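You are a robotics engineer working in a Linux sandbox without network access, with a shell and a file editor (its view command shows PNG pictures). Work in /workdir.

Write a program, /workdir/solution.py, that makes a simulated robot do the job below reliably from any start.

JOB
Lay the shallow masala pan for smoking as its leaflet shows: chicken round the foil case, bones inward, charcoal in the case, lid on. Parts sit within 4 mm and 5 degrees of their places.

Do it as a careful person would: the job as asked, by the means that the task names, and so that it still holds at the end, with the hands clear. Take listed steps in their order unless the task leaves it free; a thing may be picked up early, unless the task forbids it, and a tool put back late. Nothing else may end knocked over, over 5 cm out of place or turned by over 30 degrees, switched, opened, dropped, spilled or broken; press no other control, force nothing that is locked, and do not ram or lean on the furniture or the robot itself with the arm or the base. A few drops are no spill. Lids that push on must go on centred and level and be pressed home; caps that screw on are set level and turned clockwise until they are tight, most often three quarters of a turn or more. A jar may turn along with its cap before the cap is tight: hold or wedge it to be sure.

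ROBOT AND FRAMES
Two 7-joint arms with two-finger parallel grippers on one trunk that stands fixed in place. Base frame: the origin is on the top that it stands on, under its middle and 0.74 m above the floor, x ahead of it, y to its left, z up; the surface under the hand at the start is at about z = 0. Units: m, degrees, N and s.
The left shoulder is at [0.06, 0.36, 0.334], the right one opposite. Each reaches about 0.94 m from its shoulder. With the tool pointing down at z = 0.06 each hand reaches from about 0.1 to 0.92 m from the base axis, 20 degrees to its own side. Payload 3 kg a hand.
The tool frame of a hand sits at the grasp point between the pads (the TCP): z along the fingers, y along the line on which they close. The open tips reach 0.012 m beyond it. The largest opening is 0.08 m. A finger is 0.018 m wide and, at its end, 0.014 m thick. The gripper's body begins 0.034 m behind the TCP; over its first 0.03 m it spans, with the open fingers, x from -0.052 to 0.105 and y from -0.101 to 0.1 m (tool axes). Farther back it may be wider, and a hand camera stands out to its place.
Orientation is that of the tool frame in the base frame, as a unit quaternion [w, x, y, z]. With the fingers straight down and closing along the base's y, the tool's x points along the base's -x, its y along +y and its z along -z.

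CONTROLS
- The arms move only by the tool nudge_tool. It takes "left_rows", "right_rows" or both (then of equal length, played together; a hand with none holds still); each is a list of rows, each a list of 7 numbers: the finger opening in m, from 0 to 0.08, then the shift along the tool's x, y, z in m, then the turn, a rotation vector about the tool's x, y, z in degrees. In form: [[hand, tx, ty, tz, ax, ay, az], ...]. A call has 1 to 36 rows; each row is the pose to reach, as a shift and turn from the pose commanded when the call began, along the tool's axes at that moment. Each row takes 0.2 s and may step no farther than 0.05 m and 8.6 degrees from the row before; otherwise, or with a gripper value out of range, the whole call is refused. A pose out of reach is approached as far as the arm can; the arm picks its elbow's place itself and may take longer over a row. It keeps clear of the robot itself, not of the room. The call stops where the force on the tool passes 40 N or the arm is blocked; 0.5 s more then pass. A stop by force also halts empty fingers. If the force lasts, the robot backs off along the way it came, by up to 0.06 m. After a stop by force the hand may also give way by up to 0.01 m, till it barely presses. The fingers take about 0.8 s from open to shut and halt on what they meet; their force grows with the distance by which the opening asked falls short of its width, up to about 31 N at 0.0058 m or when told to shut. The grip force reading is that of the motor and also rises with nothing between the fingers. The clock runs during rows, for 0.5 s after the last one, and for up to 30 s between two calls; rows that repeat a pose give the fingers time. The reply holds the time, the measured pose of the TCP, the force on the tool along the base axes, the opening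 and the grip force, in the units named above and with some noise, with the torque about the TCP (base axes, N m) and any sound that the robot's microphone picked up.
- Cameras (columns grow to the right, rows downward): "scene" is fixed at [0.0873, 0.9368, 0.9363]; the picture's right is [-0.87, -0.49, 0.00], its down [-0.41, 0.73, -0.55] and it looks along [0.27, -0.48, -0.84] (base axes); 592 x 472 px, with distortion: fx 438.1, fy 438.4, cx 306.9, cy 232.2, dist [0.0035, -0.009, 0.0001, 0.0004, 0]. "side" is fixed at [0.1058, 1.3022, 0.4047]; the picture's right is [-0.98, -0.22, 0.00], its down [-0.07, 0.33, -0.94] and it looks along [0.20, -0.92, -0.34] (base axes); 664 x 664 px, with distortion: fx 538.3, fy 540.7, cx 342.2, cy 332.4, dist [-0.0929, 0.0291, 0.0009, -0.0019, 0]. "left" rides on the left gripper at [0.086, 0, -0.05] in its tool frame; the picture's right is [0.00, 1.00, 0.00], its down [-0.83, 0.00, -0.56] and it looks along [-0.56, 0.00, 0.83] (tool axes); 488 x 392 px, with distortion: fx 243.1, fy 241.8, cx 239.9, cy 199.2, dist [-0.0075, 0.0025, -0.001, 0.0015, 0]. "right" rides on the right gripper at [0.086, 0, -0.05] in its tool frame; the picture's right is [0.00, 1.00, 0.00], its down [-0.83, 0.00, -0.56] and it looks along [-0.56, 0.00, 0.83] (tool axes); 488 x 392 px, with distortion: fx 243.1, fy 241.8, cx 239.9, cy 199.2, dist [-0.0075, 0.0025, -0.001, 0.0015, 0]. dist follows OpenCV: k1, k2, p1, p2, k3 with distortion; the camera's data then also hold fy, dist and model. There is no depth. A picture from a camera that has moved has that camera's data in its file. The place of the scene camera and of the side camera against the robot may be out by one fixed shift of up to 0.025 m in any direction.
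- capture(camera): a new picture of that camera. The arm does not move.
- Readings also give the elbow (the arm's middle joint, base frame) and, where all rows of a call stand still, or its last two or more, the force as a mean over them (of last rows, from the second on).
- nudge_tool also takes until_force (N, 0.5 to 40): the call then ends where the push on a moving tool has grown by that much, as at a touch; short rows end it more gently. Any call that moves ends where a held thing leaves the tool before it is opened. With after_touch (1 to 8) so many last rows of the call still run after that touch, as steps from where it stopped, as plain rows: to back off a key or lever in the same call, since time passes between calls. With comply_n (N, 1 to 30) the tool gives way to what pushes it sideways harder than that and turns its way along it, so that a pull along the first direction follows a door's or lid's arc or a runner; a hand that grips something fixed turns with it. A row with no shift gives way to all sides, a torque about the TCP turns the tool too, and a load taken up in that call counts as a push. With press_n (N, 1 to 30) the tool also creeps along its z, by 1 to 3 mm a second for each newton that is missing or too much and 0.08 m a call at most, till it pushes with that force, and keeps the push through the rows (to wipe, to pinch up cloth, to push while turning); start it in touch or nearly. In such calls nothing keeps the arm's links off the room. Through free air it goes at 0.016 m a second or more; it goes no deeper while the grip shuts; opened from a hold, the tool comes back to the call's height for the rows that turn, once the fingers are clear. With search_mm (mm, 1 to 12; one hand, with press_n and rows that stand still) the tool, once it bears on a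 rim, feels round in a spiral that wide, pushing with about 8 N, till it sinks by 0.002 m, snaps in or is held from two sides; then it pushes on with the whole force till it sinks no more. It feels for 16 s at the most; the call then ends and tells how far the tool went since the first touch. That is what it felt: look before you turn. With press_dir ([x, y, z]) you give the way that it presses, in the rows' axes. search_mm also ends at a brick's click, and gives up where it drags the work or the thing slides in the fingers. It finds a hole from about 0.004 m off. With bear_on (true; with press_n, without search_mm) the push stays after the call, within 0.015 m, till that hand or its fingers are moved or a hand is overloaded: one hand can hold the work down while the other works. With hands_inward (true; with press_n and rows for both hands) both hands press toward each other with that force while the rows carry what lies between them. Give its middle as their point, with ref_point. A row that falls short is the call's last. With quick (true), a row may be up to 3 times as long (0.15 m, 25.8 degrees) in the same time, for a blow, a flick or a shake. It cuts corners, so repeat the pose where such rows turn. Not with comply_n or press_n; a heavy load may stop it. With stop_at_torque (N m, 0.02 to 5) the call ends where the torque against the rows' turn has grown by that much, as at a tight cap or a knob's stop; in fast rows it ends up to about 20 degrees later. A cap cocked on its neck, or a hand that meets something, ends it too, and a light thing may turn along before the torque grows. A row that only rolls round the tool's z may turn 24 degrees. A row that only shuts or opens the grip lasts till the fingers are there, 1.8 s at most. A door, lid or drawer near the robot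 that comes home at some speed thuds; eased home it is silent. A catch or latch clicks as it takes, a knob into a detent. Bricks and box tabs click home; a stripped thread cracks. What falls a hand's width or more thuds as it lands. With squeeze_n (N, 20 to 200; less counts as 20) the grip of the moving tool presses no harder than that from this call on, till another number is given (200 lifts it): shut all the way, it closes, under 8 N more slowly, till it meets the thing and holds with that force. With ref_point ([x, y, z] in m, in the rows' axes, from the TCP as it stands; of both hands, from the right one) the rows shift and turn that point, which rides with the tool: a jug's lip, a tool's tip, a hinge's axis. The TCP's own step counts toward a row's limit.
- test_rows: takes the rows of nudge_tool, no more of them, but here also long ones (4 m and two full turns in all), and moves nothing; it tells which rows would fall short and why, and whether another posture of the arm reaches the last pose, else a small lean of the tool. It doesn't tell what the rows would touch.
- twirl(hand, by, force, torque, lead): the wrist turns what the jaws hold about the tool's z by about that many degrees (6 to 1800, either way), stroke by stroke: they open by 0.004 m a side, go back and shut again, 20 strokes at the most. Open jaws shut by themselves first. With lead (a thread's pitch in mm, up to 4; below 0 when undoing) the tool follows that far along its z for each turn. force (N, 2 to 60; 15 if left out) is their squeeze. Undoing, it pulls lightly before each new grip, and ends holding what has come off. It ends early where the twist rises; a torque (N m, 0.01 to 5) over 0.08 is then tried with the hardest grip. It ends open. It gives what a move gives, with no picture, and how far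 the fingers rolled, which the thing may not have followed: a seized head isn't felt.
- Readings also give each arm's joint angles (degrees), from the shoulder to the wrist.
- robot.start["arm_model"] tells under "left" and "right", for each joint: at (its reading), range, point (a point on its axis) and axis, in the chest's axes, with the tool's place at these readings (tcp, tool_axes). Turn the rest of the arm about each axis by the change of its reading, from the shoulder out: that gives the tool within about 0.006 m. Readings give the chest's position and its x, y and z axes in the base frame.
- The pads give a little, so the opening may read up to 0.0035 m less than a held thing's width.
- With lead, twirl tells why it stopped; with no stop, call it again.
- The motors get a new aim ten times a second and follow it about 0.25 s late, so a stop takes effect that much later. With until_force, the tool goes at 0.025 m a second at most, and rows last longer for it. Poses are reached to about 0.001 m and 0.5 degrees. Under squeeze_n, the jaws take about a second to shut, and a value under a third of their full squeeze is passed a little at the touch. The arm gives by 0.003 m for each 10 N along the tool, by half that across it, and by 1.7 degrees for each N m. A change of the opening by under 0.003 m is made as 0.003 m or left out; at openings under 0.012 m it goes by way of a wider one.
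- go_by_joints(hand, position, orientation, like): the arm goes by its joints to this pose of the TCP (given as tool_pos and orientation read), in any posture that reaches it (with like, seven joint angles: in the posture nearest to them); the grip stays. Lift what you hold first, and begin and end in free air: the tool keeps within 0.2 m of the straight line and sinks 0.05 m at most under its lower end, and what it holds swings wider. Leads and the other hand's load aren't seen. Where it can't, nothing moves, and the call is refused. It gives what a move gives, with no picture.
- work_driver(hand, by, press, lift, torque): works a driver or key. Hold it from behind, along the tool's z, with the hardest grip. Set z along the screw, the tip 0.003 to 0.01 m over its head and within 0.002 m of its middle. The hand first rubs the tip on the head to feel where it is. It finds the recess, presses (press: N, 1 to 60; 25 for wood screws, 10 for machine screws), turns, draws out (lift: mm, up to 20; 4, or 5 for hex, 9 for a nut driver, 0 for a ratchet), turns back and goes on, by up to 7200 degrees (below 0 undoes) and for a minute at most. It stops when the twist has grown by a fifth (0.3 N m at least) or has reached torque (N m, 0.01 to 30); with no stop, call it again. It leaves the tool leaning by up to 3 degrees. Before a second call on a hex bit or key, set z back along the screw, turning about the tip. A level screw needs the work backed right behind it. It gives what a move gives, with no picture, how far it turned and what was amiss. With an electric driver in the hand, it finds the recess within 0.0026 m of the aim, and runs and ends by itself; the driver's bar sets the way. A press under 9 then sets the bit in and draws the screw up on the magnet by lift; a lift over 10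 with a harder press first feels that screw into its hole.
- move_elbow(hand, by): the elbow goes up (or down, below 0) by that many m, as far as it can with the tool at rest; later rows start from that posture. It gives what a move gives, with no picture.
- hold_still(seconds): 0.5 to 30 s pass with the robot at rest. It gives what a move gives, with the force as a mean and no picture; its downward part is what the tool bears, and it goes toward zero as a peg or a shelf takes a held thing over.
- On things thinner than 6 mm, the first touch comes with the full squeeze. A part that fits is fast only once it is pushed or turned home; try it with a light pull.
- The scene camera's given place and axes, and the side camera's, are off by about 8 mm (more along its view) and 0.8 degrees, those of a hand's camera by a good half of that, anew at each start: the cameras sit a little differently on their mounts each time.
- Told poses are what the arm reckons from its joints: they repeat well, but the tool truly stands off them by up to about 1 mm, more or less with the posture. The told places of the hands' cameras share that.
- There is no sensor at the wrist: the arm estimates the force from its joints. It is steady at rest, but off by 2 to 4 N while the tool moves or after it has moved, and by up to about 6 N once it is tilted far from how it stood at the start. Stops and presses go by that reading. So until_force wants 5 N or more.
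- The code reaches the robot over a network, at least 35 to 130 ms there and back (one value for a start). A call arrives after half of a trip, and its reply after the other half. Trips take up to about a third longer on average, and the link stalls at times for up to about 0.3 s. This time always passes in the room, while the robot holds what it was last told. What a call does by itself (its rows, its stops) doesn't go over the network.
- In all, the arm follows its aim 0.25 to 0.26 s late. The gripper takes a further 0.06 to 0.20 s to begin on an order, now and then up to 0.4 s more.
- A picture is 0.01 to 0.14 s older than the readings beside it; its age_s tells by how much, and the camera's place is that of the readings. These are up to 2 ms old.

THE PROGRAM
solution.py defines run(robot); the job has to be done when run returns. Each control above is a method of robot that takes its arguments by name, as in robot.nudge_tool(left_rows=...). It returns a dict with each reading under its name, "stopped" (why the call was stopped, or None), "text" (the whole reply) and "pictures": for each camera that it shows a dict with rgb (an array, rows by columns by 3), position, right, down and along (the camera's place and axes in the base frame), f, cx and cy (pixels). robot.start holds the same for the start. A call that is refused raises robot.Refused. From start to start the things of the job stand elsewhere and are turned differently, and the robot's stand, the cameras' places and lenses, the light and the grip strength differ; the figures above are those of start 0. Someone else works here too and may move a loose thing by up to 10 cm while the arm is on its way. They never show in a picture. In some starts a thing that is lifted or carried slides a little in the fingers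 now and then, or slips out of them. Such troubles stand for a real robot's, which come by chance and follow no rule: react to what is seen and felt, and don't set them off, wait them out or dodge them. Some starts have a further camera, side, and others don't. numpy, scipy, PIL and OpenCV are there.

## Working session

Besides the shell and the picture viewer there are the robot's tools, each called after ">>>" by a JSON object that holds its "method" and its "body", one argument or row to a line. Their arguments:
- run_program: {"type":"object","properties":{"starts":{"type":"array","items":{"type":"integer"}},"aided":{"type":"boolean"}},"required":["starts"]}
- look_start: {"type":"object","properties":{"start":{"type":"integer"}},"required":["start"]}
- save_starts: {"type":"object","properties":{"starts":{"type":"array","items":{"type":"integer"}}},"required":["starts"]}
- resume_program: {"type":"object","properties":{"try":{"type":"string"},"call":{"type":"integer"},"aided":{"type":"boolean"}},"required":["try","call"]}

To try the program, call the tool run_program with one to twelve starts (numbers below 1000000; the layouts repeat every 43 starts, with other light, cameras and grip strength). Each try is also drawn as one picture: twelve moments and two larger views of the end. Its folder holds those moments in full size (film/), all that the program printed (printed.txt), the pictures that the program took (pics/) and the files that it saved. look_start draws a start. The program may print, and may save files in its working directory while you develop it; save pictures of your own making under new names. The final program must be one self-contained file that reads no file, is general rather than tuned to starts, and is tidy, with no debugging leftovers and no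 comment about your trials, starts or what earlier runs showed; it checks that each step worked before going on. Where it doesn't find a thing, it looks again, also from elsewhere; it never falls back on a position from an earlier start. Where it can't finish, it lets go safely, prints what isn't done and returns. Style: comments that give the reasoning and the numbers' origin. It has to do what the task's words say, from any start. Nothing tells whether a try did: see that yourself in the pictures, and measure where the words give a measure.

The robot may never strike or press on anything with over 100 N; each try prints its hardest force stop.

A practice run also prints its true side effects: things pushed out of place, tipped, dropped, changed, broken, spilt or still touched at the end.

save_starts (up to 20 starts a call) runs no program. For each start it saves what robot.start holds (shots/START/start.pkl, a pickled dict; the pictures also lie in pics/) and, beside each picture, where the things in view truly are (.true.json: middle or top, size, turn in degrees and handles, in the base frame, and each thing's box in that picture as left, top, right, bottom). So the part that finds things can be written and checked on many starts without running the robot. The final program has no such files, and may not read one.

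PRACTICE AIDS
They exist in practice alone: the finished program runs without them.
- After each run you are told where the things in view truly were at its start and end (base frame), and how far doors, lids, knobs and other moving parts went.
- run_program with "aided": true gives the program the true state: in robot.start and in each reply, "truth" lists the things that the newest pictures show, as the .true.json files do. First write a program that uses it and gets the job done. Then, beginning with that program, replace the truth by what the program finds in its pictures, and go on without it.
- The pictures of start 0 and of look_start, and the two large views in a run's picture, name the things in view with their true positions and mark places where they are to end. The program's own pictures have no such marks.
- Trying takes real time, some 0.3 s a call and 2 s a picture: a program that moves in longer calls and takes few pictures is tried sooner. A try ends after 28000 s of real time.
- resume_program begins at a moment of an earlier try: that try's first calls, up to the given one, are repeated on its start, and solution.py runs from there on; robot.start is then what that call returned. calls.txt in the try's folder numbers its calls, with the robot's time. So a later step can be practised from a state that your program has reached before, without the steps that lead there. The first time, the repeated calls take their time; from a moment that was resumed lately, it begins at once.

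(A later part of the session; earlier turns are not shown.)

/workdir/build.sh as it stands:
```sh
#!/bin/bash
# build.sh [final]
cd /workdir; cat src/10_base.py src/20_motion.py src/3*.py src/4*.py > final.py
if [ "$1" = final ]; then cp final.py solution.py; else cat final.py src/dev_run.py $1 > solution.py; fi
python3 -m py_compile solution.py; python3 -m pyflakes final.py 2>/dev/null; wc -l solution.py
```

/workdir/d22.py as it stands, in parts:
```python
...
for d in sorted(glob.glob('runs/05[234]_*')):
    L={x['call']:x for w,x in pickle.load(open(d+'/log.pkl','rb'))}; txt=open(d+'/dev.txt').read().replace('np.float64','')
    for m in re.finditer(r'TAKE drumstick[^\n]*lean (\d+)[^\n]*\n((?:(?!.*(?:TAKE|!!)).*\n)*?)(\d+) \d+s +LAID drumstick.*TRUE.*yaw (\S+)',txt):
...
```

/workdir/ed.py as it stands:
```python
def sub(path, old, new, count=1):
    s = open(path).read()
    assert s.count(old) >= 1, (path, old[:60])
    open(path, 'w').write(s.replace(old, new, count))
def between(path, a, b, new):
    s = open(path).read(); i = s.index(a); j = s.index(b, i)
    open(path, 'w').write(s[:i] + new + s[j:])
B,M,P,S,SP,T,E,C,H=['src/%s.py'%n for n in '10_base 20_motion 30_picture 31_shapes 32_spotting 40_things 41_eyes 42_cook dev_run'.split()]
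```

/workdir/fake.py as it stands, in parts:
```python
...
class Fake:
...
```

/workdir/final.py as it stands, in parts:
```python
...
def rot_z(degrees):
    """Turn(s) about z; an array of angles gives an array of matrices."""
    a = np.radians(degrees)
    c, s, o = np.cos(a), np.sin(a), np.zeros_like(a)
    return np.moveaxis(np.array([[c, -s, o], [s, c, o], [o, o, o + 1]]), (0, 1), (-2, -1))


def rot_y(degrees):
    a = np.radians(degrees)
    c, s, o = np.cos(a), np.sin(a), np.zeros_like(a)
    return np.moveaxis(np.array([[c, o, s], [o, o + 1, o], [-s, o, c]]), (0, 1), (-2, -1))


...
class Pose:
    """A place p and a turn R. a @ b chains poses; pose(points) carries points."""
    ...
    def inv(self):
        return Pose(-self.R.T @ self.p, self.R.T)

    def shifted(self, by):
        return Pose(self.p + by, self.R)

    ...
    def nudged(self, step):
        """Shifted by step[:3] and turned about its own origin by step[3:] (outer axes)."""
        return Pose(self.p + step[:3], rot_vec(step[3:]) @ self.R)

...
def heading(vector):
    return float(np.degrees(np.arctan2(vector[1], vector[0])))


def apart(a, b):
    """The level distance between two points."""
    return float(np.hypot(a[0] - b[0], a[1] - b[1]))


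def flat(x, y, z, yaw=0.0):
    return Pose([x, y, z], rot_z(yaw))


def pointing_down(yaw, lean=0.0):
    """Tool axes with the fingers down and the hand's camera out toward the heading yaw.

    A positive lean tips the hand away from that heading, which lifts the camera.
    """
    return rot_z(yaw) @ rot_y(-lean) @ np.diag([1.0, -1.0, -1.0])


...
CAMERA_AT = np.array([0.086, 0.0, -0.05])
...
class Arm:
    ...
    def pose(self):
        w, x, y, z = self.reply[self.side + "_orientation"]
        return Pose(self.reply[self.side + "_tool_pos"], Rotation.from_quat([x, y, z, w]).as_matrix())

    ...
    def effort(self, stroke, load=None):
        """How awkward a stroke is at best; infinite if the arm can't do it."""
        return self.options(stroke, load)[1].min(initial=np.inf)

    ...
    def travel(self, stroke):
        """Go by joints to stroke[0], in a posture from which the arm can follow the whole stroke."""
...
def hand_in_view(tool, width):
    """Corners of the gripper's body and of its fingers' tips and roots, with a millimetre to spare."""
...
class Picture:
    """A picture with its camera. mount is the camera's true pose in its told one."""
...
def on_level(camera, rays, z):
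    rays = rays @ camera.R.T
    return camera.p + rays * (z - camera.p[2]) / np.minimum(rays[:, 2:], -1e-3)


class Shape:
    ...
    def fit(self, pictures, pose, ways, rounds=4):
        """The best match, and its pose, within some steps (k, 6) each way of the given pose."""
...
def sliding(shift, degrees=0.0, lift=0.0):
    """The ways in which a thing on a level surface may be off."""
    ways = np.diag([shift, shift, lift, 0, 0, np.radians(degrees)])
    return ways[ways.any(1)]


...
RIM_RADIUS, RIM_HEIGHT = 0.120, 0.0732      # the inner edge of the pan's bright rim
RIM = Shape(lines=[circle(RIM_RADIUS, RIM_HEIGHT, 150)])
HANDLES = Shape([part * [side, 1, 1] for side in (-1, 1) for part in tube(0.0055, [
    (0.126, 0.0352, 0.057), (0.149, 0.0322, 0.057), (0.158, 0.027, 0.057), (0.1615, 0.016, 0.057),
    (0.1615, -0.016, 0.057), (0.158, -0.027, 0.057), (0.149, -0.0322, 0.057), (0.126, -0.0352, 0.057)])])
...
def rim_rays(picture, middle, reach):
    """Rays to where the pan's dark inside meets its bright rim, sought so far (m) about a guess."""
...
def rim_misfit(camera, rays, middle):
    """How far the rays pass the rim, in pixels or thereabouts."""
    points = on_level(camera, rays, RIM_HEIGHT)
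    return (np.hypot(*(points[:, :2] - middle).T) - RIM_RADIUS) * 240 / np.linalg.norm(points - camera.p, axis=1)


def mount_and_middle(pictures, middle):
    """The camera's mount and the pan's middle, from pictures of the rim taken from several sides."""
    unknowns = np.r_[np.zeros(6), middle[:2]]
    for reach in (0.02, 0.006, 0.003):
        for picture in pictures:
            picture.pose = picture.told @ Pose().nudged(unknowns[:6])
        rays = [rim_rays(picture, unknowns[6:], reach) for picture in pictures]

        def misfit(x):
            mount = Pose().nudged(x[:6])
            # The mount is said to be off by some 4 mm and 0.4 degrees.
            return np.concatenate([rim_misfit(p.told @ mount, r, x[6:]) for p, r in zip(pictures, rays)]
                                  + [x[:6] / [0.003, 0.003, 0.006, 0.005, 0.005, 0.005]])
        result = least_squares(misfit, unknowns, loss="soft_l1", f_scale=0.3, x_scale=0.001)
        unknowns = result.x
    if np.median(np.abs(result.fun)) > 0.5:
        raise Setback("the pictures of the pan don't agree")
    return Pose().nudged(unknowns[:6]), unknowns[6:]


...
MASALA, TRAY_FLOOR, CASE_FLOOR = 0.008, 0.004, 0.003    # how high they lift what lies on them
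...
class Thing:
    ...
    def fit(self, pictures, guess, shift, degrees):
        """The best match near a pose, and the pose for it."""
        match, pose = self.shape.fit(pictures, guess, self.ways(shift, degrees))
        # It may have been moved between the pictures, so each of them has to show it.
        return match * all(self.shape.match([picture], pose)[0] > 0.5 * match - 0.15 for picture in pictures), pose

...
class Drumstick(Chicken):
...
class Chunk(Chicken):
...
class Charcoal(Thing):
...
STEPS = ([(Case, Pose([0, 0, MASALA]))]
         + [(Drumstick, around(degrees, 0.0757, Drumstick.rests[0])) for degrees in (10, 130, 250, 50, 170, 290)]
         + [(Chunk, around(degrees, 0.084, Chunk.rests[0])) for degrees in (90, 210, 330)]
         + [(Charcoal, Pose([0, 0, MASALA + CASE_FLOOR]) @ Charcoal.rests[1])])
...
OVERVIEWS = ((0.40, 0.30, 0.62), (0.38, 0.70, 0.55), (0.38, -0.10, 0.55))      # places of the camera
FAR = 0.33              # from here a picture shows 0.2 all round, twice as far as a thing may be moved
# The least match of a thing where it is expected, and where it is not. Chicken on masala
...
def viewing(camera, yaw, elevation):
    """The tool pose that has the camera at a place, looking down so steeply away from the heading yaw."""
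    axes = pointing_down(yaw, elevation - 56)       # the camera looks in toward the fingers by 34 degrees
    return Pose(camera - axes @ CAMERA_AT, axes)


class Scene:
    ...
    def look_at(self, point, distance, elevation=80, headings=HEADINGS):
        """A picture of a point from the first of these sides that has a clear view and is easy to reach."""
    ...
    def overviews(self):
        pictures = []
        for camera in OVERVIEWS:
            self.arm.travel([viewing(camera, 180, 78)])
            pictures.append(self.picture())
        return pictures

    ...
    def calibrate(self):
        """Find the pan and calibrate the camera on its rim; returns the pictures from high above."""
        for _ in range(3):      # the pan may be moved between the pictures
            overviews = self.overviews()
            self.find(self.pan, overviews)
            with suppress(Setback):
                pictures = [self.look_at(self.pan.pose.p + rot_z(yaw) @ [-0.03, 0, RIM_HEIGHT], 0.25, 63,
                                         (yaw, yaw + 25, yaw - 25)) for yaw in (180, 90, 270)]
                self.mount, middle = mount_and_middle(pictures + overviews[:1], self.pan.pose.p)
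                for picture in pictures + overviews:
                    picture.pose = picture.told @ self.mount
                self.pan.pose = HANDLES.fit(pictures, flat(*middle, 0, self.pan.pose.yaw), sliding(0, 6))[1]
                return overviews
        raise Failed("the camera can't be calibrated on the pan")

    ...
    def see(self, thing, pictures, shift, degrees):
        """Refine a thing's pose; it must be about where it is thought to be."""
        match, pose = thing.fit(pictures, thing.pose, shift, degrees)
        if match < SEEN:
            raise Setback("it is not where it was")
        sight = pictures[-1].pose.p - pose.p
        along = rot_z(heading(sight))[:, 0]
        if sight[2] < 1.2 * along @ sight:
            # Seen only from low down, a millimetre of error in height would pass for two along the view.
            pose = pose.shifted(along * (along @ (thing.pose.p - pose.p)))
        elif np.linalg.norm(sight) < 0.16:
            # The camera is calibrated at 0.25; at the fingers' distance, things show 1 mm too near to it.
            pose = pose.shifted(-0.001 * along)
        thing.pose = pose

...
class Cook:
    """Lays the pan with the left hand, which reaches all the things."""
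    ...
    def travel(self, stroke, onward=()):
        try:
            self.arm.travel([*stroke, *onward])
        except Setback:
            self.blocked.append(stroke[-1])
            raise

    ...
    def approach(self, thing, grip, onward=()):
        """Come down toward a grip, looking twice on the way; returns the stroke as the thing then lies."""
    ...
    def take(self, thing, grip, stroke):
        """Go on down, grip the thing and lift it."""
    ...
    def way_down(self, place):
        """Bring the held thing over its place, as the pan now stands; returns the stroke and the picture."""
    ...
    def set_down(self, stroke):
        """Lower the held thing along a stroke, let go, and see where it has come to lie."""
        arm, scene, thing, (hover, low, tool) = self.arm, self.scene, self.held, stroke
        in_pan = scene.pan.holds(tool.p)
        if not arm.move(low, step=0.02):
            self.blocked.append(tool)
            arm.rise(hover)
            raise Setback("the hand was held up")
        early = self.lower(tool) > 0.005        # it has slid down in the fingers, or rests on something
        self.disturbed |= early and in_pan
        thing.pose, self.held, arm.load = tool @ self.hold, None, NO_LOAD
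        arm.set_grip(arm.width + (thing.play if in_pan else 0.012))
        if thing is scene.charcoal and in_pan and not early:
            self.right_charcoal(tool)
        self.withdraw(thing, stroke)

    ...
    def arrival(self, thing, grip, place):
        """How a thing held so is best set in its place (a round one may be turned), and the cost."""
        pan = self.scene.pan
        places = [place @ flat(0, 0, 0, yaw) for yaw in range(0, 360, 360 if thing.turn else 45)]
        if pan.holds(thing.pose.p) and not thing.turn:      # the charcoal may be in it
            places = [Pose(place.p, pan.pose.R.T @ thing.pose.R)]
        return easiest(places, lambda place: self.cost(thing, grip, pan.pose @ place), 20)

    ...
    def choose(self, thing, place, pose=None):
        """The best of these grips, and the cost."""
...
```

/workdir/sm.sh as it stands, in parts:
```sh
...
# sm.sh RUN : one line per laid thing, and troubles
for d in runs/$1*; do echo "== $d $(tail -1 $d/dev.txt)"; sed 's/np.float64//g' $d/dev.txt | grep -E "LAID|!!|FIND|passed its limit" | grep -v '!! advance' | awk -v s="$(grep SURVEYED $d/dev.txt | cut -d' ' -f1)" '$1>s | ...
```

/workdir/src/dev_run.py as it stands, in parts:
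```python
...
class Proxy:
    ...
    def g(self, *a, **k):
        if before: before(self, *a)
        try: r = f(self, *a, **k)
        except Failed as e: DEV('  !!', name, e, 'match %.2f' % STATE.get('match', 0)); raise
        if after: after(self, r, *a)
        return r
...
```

```bash
cd /workdir && grep -H "STOPPED" runs/05[3-9]*/dev.txt runs/06*/dev.txt | grep -v "until_force" | grep -v "left the tool" | sed 's/np.float64//g; s/runs.//; s/.dev.txt//' | cut -c1-230; echo; grep -h "STOPPED" runs/05[3-9]*/dev.txt runs/06*/dev.txt | sed -E 's/.*STOPPED//; s/[0-9.]+/N/g' | cut -c1-110 | sort | uniq -c; grep -H "left the tool" runs/0[4-6]*/dev.txt | sed 's/np.float64//g; s/runs.//; s/.dev.txt//' | cut -c1-130
```

```text
053_start1064:632 735s       nudge [0.3555, 0.4156, 0.1933] [-88, 2, 117, 165, -74, 89, 5] [0.3, -5.6, 2.2] 0.0606 STOPPED stopped in row 3 (left hand): the arm was blocked (arm near the robot's body); the commanded pose is now th
053_start1064:634 736s       nudge [0.355, 0.424, 0.1999] [-87, 0, 116, 166, -74, 90, 5] [1.9, -5.4, 3.2] 0.0606 STOPPED stopped in row 3 (left hand): the arm was blocked (arm near the robot's body); the commanded pose is now the 
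053_start1064:636 736s       nudge [0.355, 0.4239, 0.1998] [-87, 0, 116, 166, -74, 90, 5] [1.8, -5.4, 3.3] 0.0606 STOPPED stopped in row 1 (left hand): the arm was blocked (arm near the robot's body); the commanded pose is now the
053_start1064:638 737s       nudge [0.355, 0.4239, 0.1998] [-87, 0, 116, 166, -74, 90, 5] [1.8, -5.4, 3.2] 0.0606 STOPPED stopped in row 1 (left hand): the arm was blocked (arm near the robot's body); the commanded pose is now the
053_start1064:640 738s       nudge [0.3551, 0.4239, 0.1998] [-87, 0, 116, 166, -74, 90, 5] [1.9, -5.4, 3.2] 0.0606 STOPPED stopped in row 1 (left hand): the arm was blocked (arm near the robot's body); the commanded pose is now th
054_start1059:764 955s       nudge [0.3143, 0.4493, 0.1141] [56, -50, -90, 158, -52, 70, 44] [2.0, -2.2, -0.9] 0.0373 STOPPED stopped in row 1 (left hand): the force on the tool passed its limit at 40 N (the readings are from afte
058_start1090:154 223s       nudge [0.2662, 0.4836, 0.0925] [-126, 8, 112, 168, -59, 56, -13] [1.0, -0.6, -1.6] 0.0288 STOPPED stopped in row 4 (left hand): the arm was blocked (arm near the robot's body); the commanded pose is no
058_start1090:157 229s       nudge [0.2658, 0.4837, 0.0677] [-121, -8, 111, 169, -49, 40, -17] [1.5, -0.6, 0.3] 0.0376 STOPPED stopped in row 4 (left hand): the arm was blocked (arm near the robot's body); the commanded pose is no
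058_start1090:221 294s       nudge [0.2736, 0.477, 0.0592] [-128, -6, 113, 170, -53, 34, -17] [1.3, -0.6, 0.6] 0.0376 STOPPED stopped in row 4 (left hand): the arm was blocked (arm near the robot's body); the commanded pose is now
058_start1090:331 421s       nudge [0.2513, 0.5018, 0.0648] [-128, -8, 113, 170, -56, 39, -15] [2.2, 0.8, 0.4] 0.0376 STOPPED stopped in row 1 (left hand): the arm was blocked (arm near the robot's body); the commanded pose is now
058_start1090:332 422s       nudge [0.2509, 0.5021, 0.0685] [-134, -4, 117, 170, -59, 42, -14] [0.7, -0.3, -0.3] 0.0376 STOPPED stopped in row 2 (left hand): the arm was blocked (arm near the robot's body); the commanded pose is n
061_start1133:150 221s       nudge [0.2516, 0.5026, 0.064] [-129, -8, 113, 170, -56, 39, -15] [0.3, 2.2, 0.8] 0.0371 STOPPED stopped in row 1 (left hand): the arm was blocked (arm near the robot's body); the commanded pose is now 
061_start1133:151 222s       nudge [0.2512, 0.5027, 0.0666] [-132, -6, 115, 170, -58, 41, -14] [-1.2, 1.8, 1.9] 0.0371 STOPPED stopped in row 2 (left hand): the arm was blocked (arm near the robot's body); the commanded pose is no
061_start1133:194 268s       nudge [0.2516, 0.5007, 0.0653] [-126, -8, 111, 170, -56, 39, -15] [0.8, 0.5, -0.4] 0.0429 STOPPED stopped in row 2 (left hand): the arm was blocked (arm near the robot's body); the commanded pose is no
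061_start1133:195 269s       nudge [0.2517, 0.5009, 0.0674] [-133, -5, 117, 170, -58, 42, -14] [0.2, -0.1, 1.5] 0.0429 STOPPED stopped in row 2 (left hand): the arm was blocked (arm near the robot's body); the commanded pose is no
061_start1133:214 289s       nudge [0.2519, 0.5021, 0.0645] [-126, -8, 111, 170, -55, 38, -16] [0.3, 0.7, 0.3] 0.0429 STOPPED stopped in row 1 (left hand): the arm was blocked (arm near the robot's body); the commanded pose is now
061_start1133:215 290s       nudge [0.252, 0.5017, 0.0642] [-132, -7, 116, 170, -57, 40, -14] [-0.2, -1.0, -0.4] 0.0429 STOPPED stopped in row 1 (left hand): the arm was blocked (arm near the robot's body); the commanded pose is n
063_start1219:198 278s       nudge [0.2688, 0.4798, 0.101] [-127, 12, 114, 168, -59, 60, -12] [1.1, 0.4, -0.3] 0.029 STOPPED stopped in row 3 (left hand): the arm was blocked (arm near the robot's body); the commanded pose is now 

      3  stopped (left hand): the held thing left the tool; the commanded pose is now the measured one  
     17  stopped in row N (left hand): the arm was blocked (arm near the robot's body); the commanded pose is now the 
    221  stopped in row N (left hand): the force on the tool changed by as much as was asked; the commanded pose now l
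      1  stopped in row N (left hand): the force on the tool passed its limit at N N (the readings are from after the 
      1  stopped in row N (left hand): the held thing left the tool; the commanded pose is now the measured one {'unti
053_start1047:85 147s       nudge [0.2959, 0.4461, 0.0521] [80, -48, -108, 154, -60, 75, 29] [-2.1, 1.1, 1.2] 0.0447 STOPPED stopp
056_start1080:230 318s       go_by [0.3858, 0.5933, 0.131] [49, -29, -103, 151, 23, 37, 43] [1.9, -2.0, 1.5] 0.0124 STOPPED stoppe
061_start1176:1054 1283s       go_by [0.3804, 0.7303, 0.1621] [-113, 43, 70, 117, -35, 79, 22] [0.0, -2.5, -0.6] 0.0031 STOPPED st
065_start1296:89 156s       go_by [0.6071, 0.4035, 0.1506] [-19, 15, 20, 132, -77, 38, -20] [-3.1, 0.1, -2.2] 0.0383 STOPPED stopp
```

```bash
cd /workdir && cat > solution.py <<'EOF'
def run(robot):
    print(robot.start["stopped"], robot.start["left_tool_pos"], robot.start["left_ft_force"], robot.start["left_grip_width"])
EOF
```

```text
(no output)
```

>>> {"method": "resume_program", "body": {
  "try": "runs/064_start1298",
  "call": 584
}}

```text
start 1298: the program ran to its end; ended at 692 s after 0 calls; force stops 0; side effects: dum lid is still touched; picture: runs/066_start1298/film.png
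truly, at the start (base frame, m): shallow masala pan middle [0.332, 0.459, 0.038], turned 0.0 degrees; marinated drumstick middle [0.151, 0.816, 0.019], turned -9.0 degrees; marinated drumstick middle [0.146, 0.748, 0.019], turned -9.0 degrees; marinated thigh chunk middle [0.139, 0.681, 0.02], turned -9.0 degrees; marinated drumstick middle [0.249, 0.808, 0.019], turned -5.0 degrees; marinated drumstick middle [0.244, 0.74, 0.019], turned -5.0 degrees; marinated thigh chunk middle [0.237, 0.673, 0.02], turned -5.0 degrees; marinated drumstick middle [0.347, 0.8, 0.019], turned -1.0 degrees; marinated drumstick middle [0.341, 0.732, 0.019], turned -1.0 degrees; marinated thigh chunk middle [0.335, 0.665, 0.02], turned -1.0 degrees; pleated foil case middle [0.572, 0.275, 0.015], turned -121.0 degrees; charcoal chunk middle [0.455, 0.275, 0.012], turned -96.0 degrees; domed pan lid middle [0.293, 0.155, 0.029], turned -178.0 degrees; green tikka cube middle [0.446, -0.055, 0.026], turned -83.0 degrees; orange tikka cube middle [0.378, -0.055, 0.026], turned -97.0 degrees; green tikka cube middle [0.446, -0.125, 0.026], turned -97.0 degrees
truly, at the end (base frame, m): shallow masala pan middle [0.332, 0.459, 0.038], turned 0.0 degrees; marinated drumstick middle [0.406, 0.472, 0.023], turned 11.0 degrees; marinated drumstick middle [0.38, 0.517, 0.023], turned 49.0 degrees; marinated thigh chunk middle [0.332, 0.543, 0.024], turned 90.0 degrees; marinated drumstick middle [0.285, 0.517, 0.023], turned 130.0 degrees; marinated drumstick middle [0.258, 0.473, 0.023], turned 170.0 degrees; marinated thigh chunk middle [0.259, 0.418, 0.024], turned -151.0 degrees; marinated drumstick middle [0.306, 0.389, 0.023], turned -109.0 degrees; marinated drumstick middle [0.357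, 0.388, 0.023], turned -70.0 degrees; marinated thigh chunk middle [0.403, 0.417, 0.024], turned -29.0 degrees; pleated foil case middle [0.331, 0.459, 0.023], turned -77.0 degrees; domed pan lid middle [0.333, 0.459, 0.196], turned -117.0 degrees; smoking leaflet middle [0.622, 0.619, 0.133], turned -88.0 degrees; steel chicken tray middle [0.242, 0.739, 0.006], turned -95.0 degrees; three-armed handle middle [0.337, -0.66, 0.016], turned -90.0 degrees; chilli cup middle [0.245, -0.84, 0.021], turned -90.0 degrees
None [0.3328, 0.4587, 0.2172] [1.2, 0.1, -6.4] 0.0371
```

>>> {"method": "resume_program", "body": {
  "try": "runs/064_start1298",
  "call": 587
}}

```text
start 1298: the program ran to its end; ended at 697 s after 0 calls; force stops 0; side effects: dum lid is still touched; picture: runs/067_start1298/film.png
truly, at the start (base frame, m): shallow masala pan middle [0.332, 0.459, 0.038], turned 0.0 degrees; marinated drumstick middle [0.151, 0.816, 0.019], turned -9.0 degrees; marinated drumstick middle [0.146, 0.748, 0.019], turned -9.0 degrees; marinated thigh chunk middle [0.139, 0.681, 0.02], turned -9.0 degrees; marinated drumstick middle [0.249, 0.808, 0.019], turned -5.0 degrees; marinated drumstick middle [0.244, 0.74, 0.019], turned -5.0 degrees; marinated thigh chunk middle [0.237, 0.673, 0.02], turned -5.0 degrees; marinated drumstick middle [0.347, 0.8, 0.019], turned -1.0 degrees; marinated drumstick middle [0.341, 0.732, 0.019], turned -1.0 degrees; marinated thigh chunk middle [0.335, 0.665, 0.02], turned -1.0 degrees; pleated foil case middle [0.572, 0.275, 0.015], turned -121.0 degrees; charcoal chunk middle [0.455, 0.275, 0.012], turned -96.0 degrees; domed pan lid middle [0.293, 0.155, 0.029], turned -178.0 degrees; green tikka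 cube middle [0.446, -0.055, 0.026], turned -83.0 degrees; orange tikka cube middle [0.378, -0.055, 0.026], turned -97.0 degrees; green tikka cube middle [0.446, -0.125, 0.026], turned -97.0 degrees
truly, at the end (base frame, m): shallow masala pan middle [0.332, 0.459, 0.038], turned 0.0 degrees; marinated drumstick middle [0.406, 0.472, 0.023], turned 11.0 degrees; marinated thigh chunk middle [0.259, 0.418, 0.024], turned -151.0 degrees; marinated drumstick middle [0.306, 0.389, 0.023], turned -109.0 degrees; marinated drumstick middle [0.357, 0.388, 0.023], turned -70.0 degrees; marinated thigh chunk middle [0.403, 0.417, 0.024], turned -29.0 degrees; pleated foil case middle [0.331, 0.459, 0.023], turned -77.0 degrees; charcoal chunk middle [0.331, 0.46, 0.028], turned 1.0 degrees; domed pan lid middle [0.332, 0.46, 0.099], turned -117.0 degrees; steel chicken tray middle [0.242, 0.739, 0.006], turned -95.0 degrees; smoking leaflet middle [0.622, 0.619, 0.133], turned -88.0 degrees; three-armed handle middle [0.337, -0.66, 0.016], turned -90.0 degrees; chilli cup middle [0.245, -0.84, 0.021], turned -90.0 degrees; cumin cup middle [0.105, -0.84, 0.021], turned -90.0 degrees
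None [0.332, 0.4593, 0.1197] [2.1, 0.2, -3.8] 0.0371
```

>>> {"method": "resume_program", "body": {
  "try": "runs/064_start1298",
  "call": 600
}}

```text
start 1298: the program ran to its end; ended at 710 s after 0 calls; force stops 0; side effects: none; picture: runs/068_start1298/film.png
truly, at the start (base frame, m): shallow masala pan middle [0.332, 0.459, 0.038], turned 0.0 degrees; marinated drumstick middle [0.151, 0.816, 0.019], turned -9.0 degrees; marinated drumstick middle [0.146, 0.748, 0.019], turned -9.0 degrees; marinated thigh chunk middle [0.139, 0.681, 0.02], turned -9.0 degrees; marinated drumstick middle [0.249, 0.808, 0.019], turned -5.0 degrees; marinated drumstick middle [0.244, 0.74, 0.019], turned -5.0 degrees; marinated thigh chunk middle [0.237, 0.673, 0.02], turned -5.0 degrees; marinated drumstick middle [0.347, 0.8, 0.019], turned -1.0 degrees; marinated drumstick middle [0.341, 0.732, 0.019], turned -1.0 degrees; marinated thigh chunk middle [0.335, 0.665, 0.02], turned -1.0 degrees; pleated foil case middle [0.572, 0.275, 0.015], turned -121.0 degrees; charcoal chunk middle [0.455, 0.275, 0.012], turned -96.0 degrees; domed pan lid middle [0.293, 0.155, 0.029], turned -178.0 degrees; green tikka cube middle [0.446, -0.055, 0.026], turned -83.0 degrees; orange tikka cube middle [0.378, -0.055, 0.026], turned -97.0 degrees; green tikka cube middle [0.446, -0.125, 0.026], turned -97.0 degrees
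truly, at the end (base frame, m): shallow masala pan middle [0.332, 0.459, 0.038], turned 0.0 degrees; marinated drumstick middle [0.406, 0.472, 0.023], turned 11.0 degrees; marinated thigh chunk middle [0.259, 0.418, 0.024], turned -151.0 degrees; marinated drumstick middle [0.306, 0.389, 0.023], turned -109.0 degrees; marinated drumstick middle [0.357, 0.388, 0.023], turned -70.0 degrees; marinated thigh chunk middle [0.403, 0.417, 0.024], turned -29.0 degrees; pleated foil case middle [0.331, 0.459, 0.023], turned -77.0 degrees; charcoal chunk middle [0.331, 0.46, 0.028], turned 1.0 degrees; domed pan lid middle [0.332, 0.459, 0.096], turned -117.0 degrees; smoking leaflet middle [0.622, 0.619, 0.133], turned -88.0 degrees; steel chicken tray middle [0.242, 0.739, 0.006], turned -95.0 degrees; three-armed handle middle [0.337, -0.66, 0.016], turned -90.0 degrees; chilli cup middle [0.245, -0.84, 0.021], turned -90.0 degrees; cumin cup middle [0.105, -0.84, 0.021], turned -90.0 degrees
None [0.3334, 0.4706, 0.1801] [1.1, 0.3, -1.5] 0.051
```

```bash
cd /workdir && ./build.sh final >/dev/null && cat > z1.py <<'EOF'
exec(open('final.py').read())
import pickle,glob,re,sys
from PIL import Image
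np.set_printoptions(precision=1,suppress=True,linewidth=200)
def load(run):
    L=pickle.load(open(run+'/log.pkl','rb')); F=sorted(glob.glob(run+'/pics/*_left.png'),key=lambda f:int(f.split('/')[-1].split('_')[0]))[1:]; assert len(F)==len(L)
    def pic(i):
        d=L[i][1]; w,x,y,z=d['left_orientation']; tool=Pose(d['left_tool_pos'],Rotation.from_quat([x,y,z,w]).as_matrix())
        return Picture(dict(d['pictures']['left'],rgb=np.array(Image.open(F[i]).convert('RGB'))),Pose(*d['mount']),hand_in_view(tool,d['left_grip_width']),(tool,None))
    return L,pic
def vec(m): return np.r_[m.p*1000,Rotation.from_matrix(m.R).as_rotvec(degrees=True)*10]
if __name__=='__main__':
  for run in sys.argv[1:]:
    L,pic=load(run); mount=Pose(*L[-1][1]['mount'])
    pans=[[t['centre'] for t in l[1]['truth'] if 'masala' in t['name']] for l in L]; c=np.array(pans[4][0])
    idx=[i for i,l in enumerate(L) if pans[i] and apart(pans[i][0],c)<0.0011 and (i<7 or l[0]=='' or 'look_into' in l[0])][:22]
    P=[pic(i) for i in idx]
    for p in P: p.pose=p.told@mount
    rays=[rim_rays(p,c,0.005) for p in P]
    def misfit(x):
        m=Pose().nudged(x[:6]); return np.concatenate([rim_misfit(p.told@m,r,x[6:]) for p,r in zip(P,rays)]+[x[:6]/[0.003,0.003,0.006,0.005,0.005,0.005]])
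    x0=np.r_[mount.p,Rotation.from_matrix(mount.R).as_rotvec(),c[:2]]
    r=least_squares(misfit,x0,loss='soft_l1',f_scale=0.3,x_scale=0.001); m2=Pose().nudged(r.x[:6])
    print(run,'first',vec(mount),'all',vec(m2),'mid',(r.x[6:]-c[:2])*1000)
    if len(sys.argv)<4:
      for i,p,ry in zip(idx,P,rays):
        o=[]
        for m in (mount,m2):
            if len(ry)<10: continue
            f=least_squares(lambda x:rim_misfit(p.told@m,ry,x),c[:2],loss='soft_l1',f_scale=0.3,x_scale=0.001); o+=[(f.x-c[:2])*1000,round(float(np.median(np.abs(f.fun))),2)]
        p.pose=p.told@mount; g=RIM.fit([p],flat(*c[:2],0),sliding(0.005))
        print(i,L[i][0][-12:],(p.told.p-c).round(2)*100,len(ry),*o,'edgefit',(g[1].p-c)[:2]*1000)
EOF
python3 z1.py runs/065_start1293
```

```text
runs/065_start1293 first [-8.1 -2.4 -1.3  0.   1.4  8.1] all [-7.4 -1.1 -1.4  0.5  2.   3.6] mid [-0.3 -0.2]
0 ey/overviews [  6. -15.  58.] 120 [-1.3 -0.4] 0.14 [-1.7 -0.5] 0.12 edgefit [-1.  -0.2]
1 ey/overviews [ 4. 25. 51.] 111 [-3.2 -0.7] 0.1 [-0.3 -0.9] 0.09 edgefit [-2.6 -0.1]
2 ey/overviews [  4. -55.  51.] 26 [3.7 0.2] 0.27 [0.2 0.4] 0.27 edgefit [ 3.8 -5.3]
3 survey/find [-5.  0. 29.] 120 [-1.5 -1.1] 0.09 [-0.4 -0. ] 0.11 edgefit [-1.4 -1. ]
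4 survey [-8.  1. 26.] 120 [-0.8 -0.4] 0.11 [0.2 0.2] 0.2 edgefit [-0.4 -0.4]
5 survey [ 5.  8. 26.] 120 [-1.4 -0.2] 0.19 [-1.2 -1.4] 0.37 edgefit [-1.5 -0.4]
6 survey [ 0. -8. 26.] 120 [-1.5 -0.7] 0.18 [-2.   0.2] 0.22 edgefit [-1.3 -0.3]
15  [-6.  0. 17.] 90 [-1.6 -1.3] 0.35 [-0.6 -0.5] 0.27 edgefit [-1.  -1.4]
20  [11.  1. 18.] 60 [0.4 1.6] 0.17 [-0.5 -0.3] 0.19 edgefit [0.  1.7]
22  [11.  1. 18.] 61 [0.6 1.3] 0.22 [-0.4 -0.6] 0.23 edgefit [0.1 1.3]
27  [-3.  4. 18.] 71 [-3.1 -0.1] 0.25 [-1.1 -0.1] 0.18 edgefit [-2.7 -0.6]
32  [-4. -9. 18.] 55 [ 1.3 -2. ] 0.13 [ 0.  -0.1] 0.11 edgefit [ 1.6 -1.5]
34  [-4. -9. 18.] 55 [ 1.5 -2. ] 0.14 [ 0.3 -0.1] 0.15 edgefit [ 1.8 -1.5]
39  [ 7.  8. 18.] 60 [-0.3  2.3] 0.13 [0.2 0.2] 0.15 edgefit [-0.7  1.8]
41  [ 7.  8. 18.] 61 [-0.5  2.4] 0.1 [-0.1  0.4] 0.1 edgefit [-0.9  2. ]
46  [-10.   2.  18.] 55 [-2.7 -1.9] 0.15 [-1.  -0.4] 0.14 edgefit [-2.2 -2. ]
51  [ 2. -6. 18.] 74 [ 1.8 -0.8] 0.19 [ 0.  -0.1] 0.21 edgefit [ 1.7 -0.3]
56  [ 1. 11. 18.] 60 [-1.1  1.5] 0.16 [0.7 0.3] 0.17 edgefit [-1.1  1. ]
61  [-10.  -5.  18.] 60 [ 0.  -2.6] 0.18 [ 0.3 -0.4] 0.17 edgefit [ 0.4 -2.2]
63  [-10.  -5.  18.] 60 [ 0.1 -2.4] 0.18 [ 0.3 -0.2] 0.18 edgefit [ 0.6 -2.2]
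68  [ 8. -6. 19.] 56 [1.5 0.2] 0.18 [-0.5 -0.7] 0.22 edgefit [1.2 0.6]
70  [ 8. -6. 19.] 56 [1.8 0.3] 0.2 [-0.2 -0.6] 0.19 edgefit [1.4 0.5]
```

```bash
cd /workdir && cat > z2.py <<'EOF'
import sys; sys.argv=sys.argv[:1]
src=open('z1.py').read().split("if __name__")[0]; exec(src)
out=[]; seen=set()
for run in sorted(glob.glob('runs/05[2-8]*')+glob.glob('runs/06[135]*')):
    try: L,pic=load(run)
    except Exception as e: continue
    s=run.split('start')[1]
    if s in seen or len(L)<60: continue
    mount=Pose(*L[-1][1]['mount'])
    pans=[[t for t in l[1]['truth'] if 'masala' in t['name']] for l in L]
    cal=[i for i,l in enumerate(L) if l[0]=='survey']
    if len(cal)!=3 or not pans[cal[0]]: continue
    c=np.array(pans[cal[0]][0]['centre']); yaw=pans[cal[0]][0]['yaw']
    same=lambda i: pans[i] and apart(pans[i][0]['centre'],c)<0.0011
    hov=[i for i,l in enumerate(L) if l[0]=='' and same(i) and apart(l[1]['left_tool_pos'],c)<0.1 and l[1]['left_tool_pos'][2]<0.14]
    hov=[i for i in hov if i-2 not in hov][:10]
    if len(hov)<10 or not same(0): continue
    seen.add(s); idx=[0,1,2]+cal+hov; P=[pic(i) for i in idx]
    for p in P: p.pose=p.told@mount
    rays=[rim_rays(p,c,0.005) for p in P]
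    out.append(dict(run=run,c=c,yaw=yaw,mount=(mount.p,mount.R),told=[(p.told.p,p.told.R) for p in P],rays=rays,idx=idx))
pickle.dump(out,open('cal.pkl','wb')); print(len(out))
EOF
time python3 z2.py
cat > z3.py <<'EOF'
exec(open('final.py').read()); import pickle
np.set_printoptions(precision=2,suppress=True,linewidth=200)
D=pickle.load(open('cal.pkl','rb'))
def solve(d,sel,prior=np.array([0.003,0.003,0.006,0.005,0.005,0.005]),w=None):
    T=[Pose(*d['told'][i]) for i in sel]; R=[d['rays'][i] for i in sel]
    def misfit(x):
        m=Pose().nudged(x[:6]); return np.concatenate([rim_misfit(t@m,r,x[6:]) for t,r in zip(T,R) if len(r)]+[x[:6]/prior])
    r=least_squares(misfit,np.r_[np.zeros(6),d['c'][:2]],loss='soft_l1',f_scale=0.3,x_scale=0.001); return Pose().nudged(r.x[:6]),r.x[6:]
def scatter(d,m,mid,sel):
    e=[]
    for i in sel:
        if len(d['rays'][i])>20: e.append(least_squares(lambda x:rim_misfit(Pose(*d['told'][i])@m,d['rays'][i],x),mid,loss='soft_l1',f_scale=0.3,x_scale=0.001).x-mid)
    return np.sqrt((np.array(e)**2).sum(1).mean())*1000
def near(m,m0):
    # a piece 0.04 under the TCP with the hand leaning by 42
    tool=Pose([0,0,0.04],pointing_down(0,42)); cam=tool@Pose(CAMERA_AT,np.array([[0,1,0],[-.83,0,-.56],[-.56,0,.83]]).T)
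    ray=(cam@m0).inv()(np.zeros(3)); return on_level(cam@m,ray[None],0)[0,:2]*1000
if __name__=='__main__':
  sets={'now':[0,3,4,5],'+ov':[0,1,2,3,4,5],'+3hov':[0,3,4,5,7,8,9],'+ov+3hov':[0,1,3,4,5,7,8,9],'+2hov':[0,3,4,5,7,8],'all':list(range(16))}
  A=[solve(d,sets['all']) for d in D]
  for k,sel in sets.items():
    S=[solve(d,sel) for d in D]
    sc=np.array([scatter(d,m,mid,range(10,16)) for d,(m,mid) in zip(D,S)]); me=np.array([(mid-d['c'][:2])*1000 for d,(m,mid) in zip(D,S)])
    nr=np.array([near(m,a[0]) for (m,_),a in zip(S,A)]); roll=np.array([np.degrees(Rotation.from_matrix(a[0].R.T@m.R).as_rotvec()) for (m,_),a in zip(S,A)])
    print('%-9s'%k,'hover scatter mean %.2f max %.2f'%(sc.mean(),sc.max()),'mid',me.mean(0),me.std(0),'max %.1f'%np.hypot(*me.T).max(),'near',nr.mean(0),nr.std(0),'rot',roll.mean(0),roll.std(0))
EOF
time python3 z3.py
```

```text
59
now       hover scatter mean 1.45 max 2.86 mid [-0.07  0.03] [0.62 0.66] max 1.8 near [1.06 0.18] [0.35 0.33] rot [-0.25  0.04  0.01] [0.09 0.09 0.16]
+ov       hover scatter mean 1.33 max 2.63 mid [-0.08  0.03] [0.62 0.67] max 1.8 near [0.96 0.05] [0.34 0.3 ] rot [-0.22  0.01 -0.01] [0.07 0.03 0.07]
+3hov     hover scatter mean 0.54 max 1.54 mid [-0.04  0.01] [0.58 0.61] max 1.8 near [ 0.16 -0.21] [0.14 0.25] rot [ 0.05 -0.16  0.16] [0.05 0.14 0.13]
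+ov+3hov  hover scatter mean 0.54 max 1.45 mid [-0.05 -0.01] [0.57 0.61] max 1.8 near [0.24 0.06] [0.14 0.14] rot [-0.02  0.01 -0.01] [0.04 0.06 0.06]
+2hov     hover scatter mean 0.66 max 1.87 mid [-0.06  0.06] [0.58 0.64] max 1.7 near [ 0.2  -0.14] [0.19 0.25] rot [ 0.05 -0.15  0.18] [0.08 0.14 0.15]
all       hover scatter mean 0.36 max 0.97 mid [-0.05 -0.01] [0.55 0.63] max 2.1 near [0. 0.] [0.   0.01] rot [0. 0. 0.] [0. 0. 0.]
real	0m16.704s
user	0m10.585s
sys	0m0.793s

real	0m15.566s
user	0m20.234s
sys	0m0.053s
```

```bash
cd /workdir && cat > z4.py <<'EOF'
import sys
exec(open('z1.py').read().split("if __name__")[0]); exec(open('z3.py').read().split("if __name__")[0].split('\n',1)[1])
K={'drumstick':Drumstick,'thigh':Chunk,'foil':Case,'charcoal':Charcoal}; out=[]; med=[]
for d in D[int(sys.argv[1])::2]:
    L,pic=load(d['run']); sel=[0,1,3,4,5,7,8,9]; new,mid=solve(d,sel); old,mid0=solve(d,[0,3,4,5])
    med.append([np.median(np.abs(rim_misfit(Pose(*d['told'][i])@new,d['rays'][i],mid))) if len(d['rays'][i]) else 9 for i in sel]+[min(len(d['rays'][i]) for i in sel[2:]),len(d['rays'][1])])
    for i in range(len(L)-1):
        if not (L[i][0].endswith('withdraw') and L[i+1][0].endswith('withdraw')): continue
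        tcp=L[i][1]['left_tool_pos']; T=[t for t in L[i][1]['truth'] if any(k in t['name'] for k in K) and apart(t['centre'],tcp)<0.02]
        pan=[t for t in L[i+1][1]['truth'] if 'masala' in t['name']]
        if not T or apart(tcp,d['c'])>0.1 or not pan or apart(pan[0]['centre'],d['c'])>0: continue
        t=sorted(T,key=lambda t:'charcoal' not in t['name'])[0]
        if t['tilt']>1: continue
        j,kind=[(j,v) for j,(k,v) in enumerate(K.items()) if k in t['name']][0]; th=kind(); c=np.array(t['centre'])
        z=[MASALA+Drumstick.rests[0].p[2],MASALA+Chunk.rests[0].p[2],MASALA,MASALA+CASE_FLOOR+Charcoal.rests[1].p[2]][j]
        P=[pic(i+1),pic(i)]; row=[j,D.index(d)]
        for m,mi,hack in ((old,mid0,0.001),(new,mid,0)):
            for p in P: p.pose=p.told@m
            th.pose=flat(c[0],c[1],z,t['yaw']); mt,pose=th.fit(P,th.pose,0.004,6)
            R=rot_z(heading(P[1].pose.p-pose.p)); e=pose.p-c-hack*R[:,0]
            row+=[*(R.T@e)[:2]*1000,*(R.T@(e-np.r_[mi-d['c'][:2],0]))[:2]*1000,(pose.yaw-t['yaw']+180)%360-180,mt]
        out.append(row)
pickle.dump((out,med),open('z4_%s.pkl'%sys.argv[1],'wb'))
EOF
export OMP_NUM_THREADS=1 OPENBLAS_NUM_THREADS=1; python3 z4.py 0 & python3 z4.py 1; wait
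python3 - <<'EOF'
import pickle,numpy as np
np.set_printoptions(precision=2,suppress=True,linewidth=200)
a,b=[pickle.load(open('z4_%d.pkl'%i,'rb')) for i in (0,1)]; O=np.array(a[0]+b[0]); M=np.array(a[1]+b[1])
for j,n in enumerate(['drum','chunk','case','coal']):
    o=O[O[:,0]==j]
    for nm,s in (('old',2),('new',8)): print(n,len(o),nm,'mean',o[:,s:s+6].mean(0),'std',o[:,s:s+5].std(0),'max rel %.1f'%np.hypot(o[:,s+2],o[:,s+3]).max())
print(M.mean(0),M.max(0),M.min(0))
EOF
```

```text
drum 299 old mean [-0.37  0.18 -0.34  0.17  0.08  0.92] std [0.75 0.69 0.72 0.72 0.45] max rel 3.1
drum 299 new mean [-0.04  0.11 -0.02  0.1   0.05  0.92] std [0.68 0.6  0.58 0.56 0.44] max rel 2.4
chunk 143 old mean [-0.05  0.32 -0.04  0.32 -0.76  1.09] std [0.71 0.72 0.69 0.68 0.73] max rel 2.9
chunk 143 new mean [ 0.16  0.26  0.17  0.26 -0.6   1.09] std [0.67 0.68 0.57 0.6  0.72] max rel 2.4
case 59 old mean [-0.52 -0.09 -0.59 -0.02  0.    1.2 ] std [0.62 0.76 0.59 0.62 0.  ] max rel 3.0
case 59 new mean [-0.4  -0.17 -0.45 -0.15  0.    1.19] std [0.63 0.72 0.53 0.61 0.  ] max rel 2.4
coal 93 old mean [-0.52  0.52 -0.48  0.58 -0.43  0.98] std [0.61 0.71 0.63 0.61 1.12] max rel 2.4
coal 93 new mean [-0.23  0.44 -0.19  0.46 -0.29  0.99] std [0.55 0.68 0.6  0.57 1.  ] max rel 2.0
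[  0.28   0.83   0.28   0.26   0.35   0.39   0.34   0.38  55.37 105.63] [  0.67   9.     0.67   0.57   0.96   1.38   0.92   1.61  61.   120.  ] [ 0.11  0.1   0.16  0.11  0.15  0.09  0.08  0.12 46.    0.  ]
```

```bash
cd /workdir && cat fake.py | head -20; cat > z5.py <<'EOF'
exec(open('z1.py').read().split("if __name__")[0]); exec(open('z3.py').read().split("if __name__")[0].split('\n',1)[1])
from fake import Fake
E=[];M=[]
for d in D:
    L,pic=load(d['run']); sel=[0,1,3,4,5,7,8,9]; new,mid=solve(d,sel); old,mid0=solve(d,[0,3,4,5]); P=[pic(d['idx'][i]) for i in sel[2:]]; row=[]
    M.append(np.median(np.abs(np.concatenate([rim_misfit(Pose(*d['told'][i])@new,d['rays'][i],mid) for i in sel if len(d['rays'][i])]))))
    for m,mi,n in ((old,mid0,3),(new,mid,3),(new,mid,6)):
        for p in P: p.pose=p.told@m
        row.append((HANDLES.fit(P[:n],flat(*mi,0,d['yaw']+1.3),sliding(0,6))[1].yaw-d['yaw']+90)%180-90)
    E.append(row)
E=np.array(E); print('yaw',E.mean(0),E.std(0),np.abs(E).max(0),'median misfit',np.mean(M),np.max(M))
cook=Cook(Fake(5)); r=cook.room.arms['right']; 
import json
C=[]
for d in D:
    L,pic=load(d['run']); c=d['c']*[1,1,0]
    r.reply=L[5][1]; cook.arm.reply=L[5][1]; cook.arm.shoulder[1]=np.array(L[5][1]['chest position'])[1]+0.36 if 0 else cook.arm.shoulder[1]
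    s=int(d['run'].split('start')[1])%43
    try: f=Fake(s)
    except Exception: continue
    k=Cook(f); k.room.arms['right'].reply=L[5][1]
    C.append([k.arm.effort([viewing(c+rot_z(y)@[0.10,0,0.222],y,98)]) for y in range(0,360,30)])
C=np.array(C); print(len(C)); print(np.median(C,0).round()); print(C.max(0).round())
EOF
python3 z5.py
```

```text
import pickle,json,glob,numpy as np
class Fake:
    class Refused(Exception): pass
    def __init__(s,n): s.start=pickle.load(open(f'shots/{n}/start.pkl','rb'))
yaw [-0.09 -0.34 -0.2 ] [0.37 0.38 0.31] [0.77 0.95 0.77] median misfit 0.27200198076012905 0.48331504285284843
59
[49. 66.  0.  9. 71.  2.  0.  0.  0. 45. 74.  0.]
[113. 126. 115.  53. 162.  70.  39.  39.  57. 126.  95.  36.]
```

```bash
cd /workdir && python3 - <<'EOF'
from ed import *
sub(S,'''def mount_and_middle(pictures, middle):
    """The camera's mount and the pan's middle, from pictures of the rim taken from several sides."""
    unknowns = np.r_[np.zeros(6), middle[:2]]
''','''def mount_and_middle(near, far, middle):
    """The camera's mount and the pan's middle, from near and far pictures of the rim."""
    pictures, unknowns = near + far, np.r_[np.zeros(6), middle[:2]]
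''')
sub(S,'''    if np.median(np.abs(result.fun)) > 0.5:
''','''    # A near picture shows over a third of the rim, and the arm's own error leaves a misfit of up to 0.5.
    if min(map(len, rays[:len(near)])) < 25 or np.median(np.abs(result.fun)) > 0.8:
''')
sub(E,'''                pictures = [self.look_at(self.pan.pose.p + rot_z(yaw) @ [-0.03, 0, RIM_HEIGHT], 0.25, 63,
                                         (yaw, yaw + 25, yaw - 25)) for yaw in (180, 90, 270)]
                self.mount, middle = mount_and_middle(pictures + overviews[:1], self.pan.pose.p)
''','''                # From three sides, aslant and from over the rim's edge: in one kind of view alone,
                # a turn of the camera would pass for a shift.
                pictures = [self.look_at(self.pan.pose.p + rot_z(yaw) @ [out, 0, RIM_HEIGHT], distance, elevation,
                                         (yaw, yaw + 25, yaw - 25))
                            for yaw in (330, 210, 90) for out, distance, elevation in ((-0.03, 0.25, 63), (0.12, 0.15, 98))]
                self.mount, middle = mount_and_middle(pictures, overviews, self.pan.pose.p)
''')
sub(E,'''                            for yaw in (330, 210, 90) for out, distance, elevation in ((-0.03, 0.25, 63), (0.12, 0.15, 98))]
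''','''                            for yaw in (330, 210, 90)
                            for out, distance, elevation in ((-0.03, 0.25, 63), (0.12, 0.15, 98))]
''')
sub(E,'''        elif np.linalg.norm(sight) < 0.16:
            # The camera is calibrated at 0.25; at the fingers' distance, things show 1 mm too near to it.
            pose = pose.shifted(-0.001 * along)
''','')
EOF
./build.sh; cat > z6.py <<'EOF'
exec(open('z1.py').read().split("if __name__")[0]); exec(open('z3.py').read().split("if __name__")[0].split('\n',1)[1])
from fake import Fake
R=[];C=[]
for d in D:
    L,pic=load(d['run']); new,mid=solve(d,list(range(16))); t=open(d['run']+'/dev.txt').read()
    g=np.array(re.search(r'confirm pan True \[.*?\] \[(.*?)\]',t)[1].split(),float)
    try: m,mi=mount_and_middle([pic(d['idx'][i]) for i in (3,4,5,7,8,9)],[pic(i) for i in range(3)],g)
    except Setback as e: print(d['run'],e); continue
    R.append([*(mi-mid)*1000,*near(m,new),scatter(d,m,mi,range(10,16))])
    k=Cook(Fake(int(d['run'].split('start')[1])%43)); k.room.arms['right'].reply=L[5][1]; c=d['c']*[1,1,0]
    C.append([min(k.arm.effort([viewing(c+rot_z(y)@[o,0,RIM_HEIGHT]+rot_z(h)@rot_y(-e)@[di,0,0],h,e)]) for h in (y,y+25,y-25)) for y in (330,210,90) for o,di,e in ((-0.03,0.25,63),(0.12,0.15,98))])
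R=np.array(R); print(R.mean(0),R.std(0),np.abs(R).max(0)); print(np.max(C,0))
EOF
python3 z6.py
```

```text
1841 solution.py
[0.   0.   0.23 0.07 0.55] [0.16 0.14 0.13 0.11 0.3 ] [0.45 0.49 0.61 0.59 1.5 ]
[   inf  37.69 143.84  33.65 252.4    4.62]
```

```bash
cd /workdir && python3 - <<'EOF'
from ed import *
sub(E,'''                # From three sides, aslant and from over the rim's edge: in one kind of view alone,
                # a turn of the camera would pass for a shift.
                pictures = [self.look_at(self.pan.pose.p + rot_z(yaw) @ [out, 0, RIM_HEIGHT], distance, elevation,
                                         (yaw, yaw + 25, yaw - 25))
                            for yaw in (330, 210, 90)
                            for out, distance, elevation in ((-0.03, 0.25, 63), (0.12, 0.15, 98))]
''','''                pictures = [self.look_at(self.pan.pose.p + rot_z(yaw) @ [out, 0, RIM_HEIGHT], distance, elevation,
                                         (yaw, yaw + 25, yaw - 25)) for yaw, out, distance, elevation in RIM_VIEWS]
''')
sub(E,'''FAR = 0.33 ''','''# Heading, how far out from the pan's middle the camera is aimed, distance and elevation. Views aslant
# and from over the rim's edge are both needed: in one kind alone, a turn of the camera passes for a shift.
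ASLANT, STEEP = (-0.03, 0.25, 63), (0.12, 0.15, 98)
RIM_VIEWS = ((180, *ASLANT), (90, *ASLANT), (90, *STEEP), (210, *STEEP), (270, *ASLANT), (330, *STEEP))
FAR = 0.33 ''')
EOF
./build.sh; awk 'length>120{print FNR": "length}' final.py; python3 -c "
print([(s,s%43) for s in range(1333,1376)][:16])"
```

```text
1841 solution.py
[(1333, 0), (1334, 1), (1335, 2), (1336, 3), (1337, 4), (1338, 5), (1339, 6), (1340, 7), (1341, 8), (1342, 9), (1343, 10), (1344, 11), (1345, 12), (1346, 13), (1347, 14), (1348, 15)]
```

```bash
cd /workdir && cat > x12.py <<'EOF'

def _cover(s):
    case, place = s.scene.case, STEPS[0][1]
    for i in range(9):
        grip, _ = s.choose(case, place)
        s.take(case, grip, s.approach(case, grip))
        s.way_down(s.arrival(case, grip, place)[0])
        s.travel(s.source)
        s.set_down(s.source)
Cook.cover = _cover
EOF
./build.sh x12.py
```

```text
1851 solution.py
```

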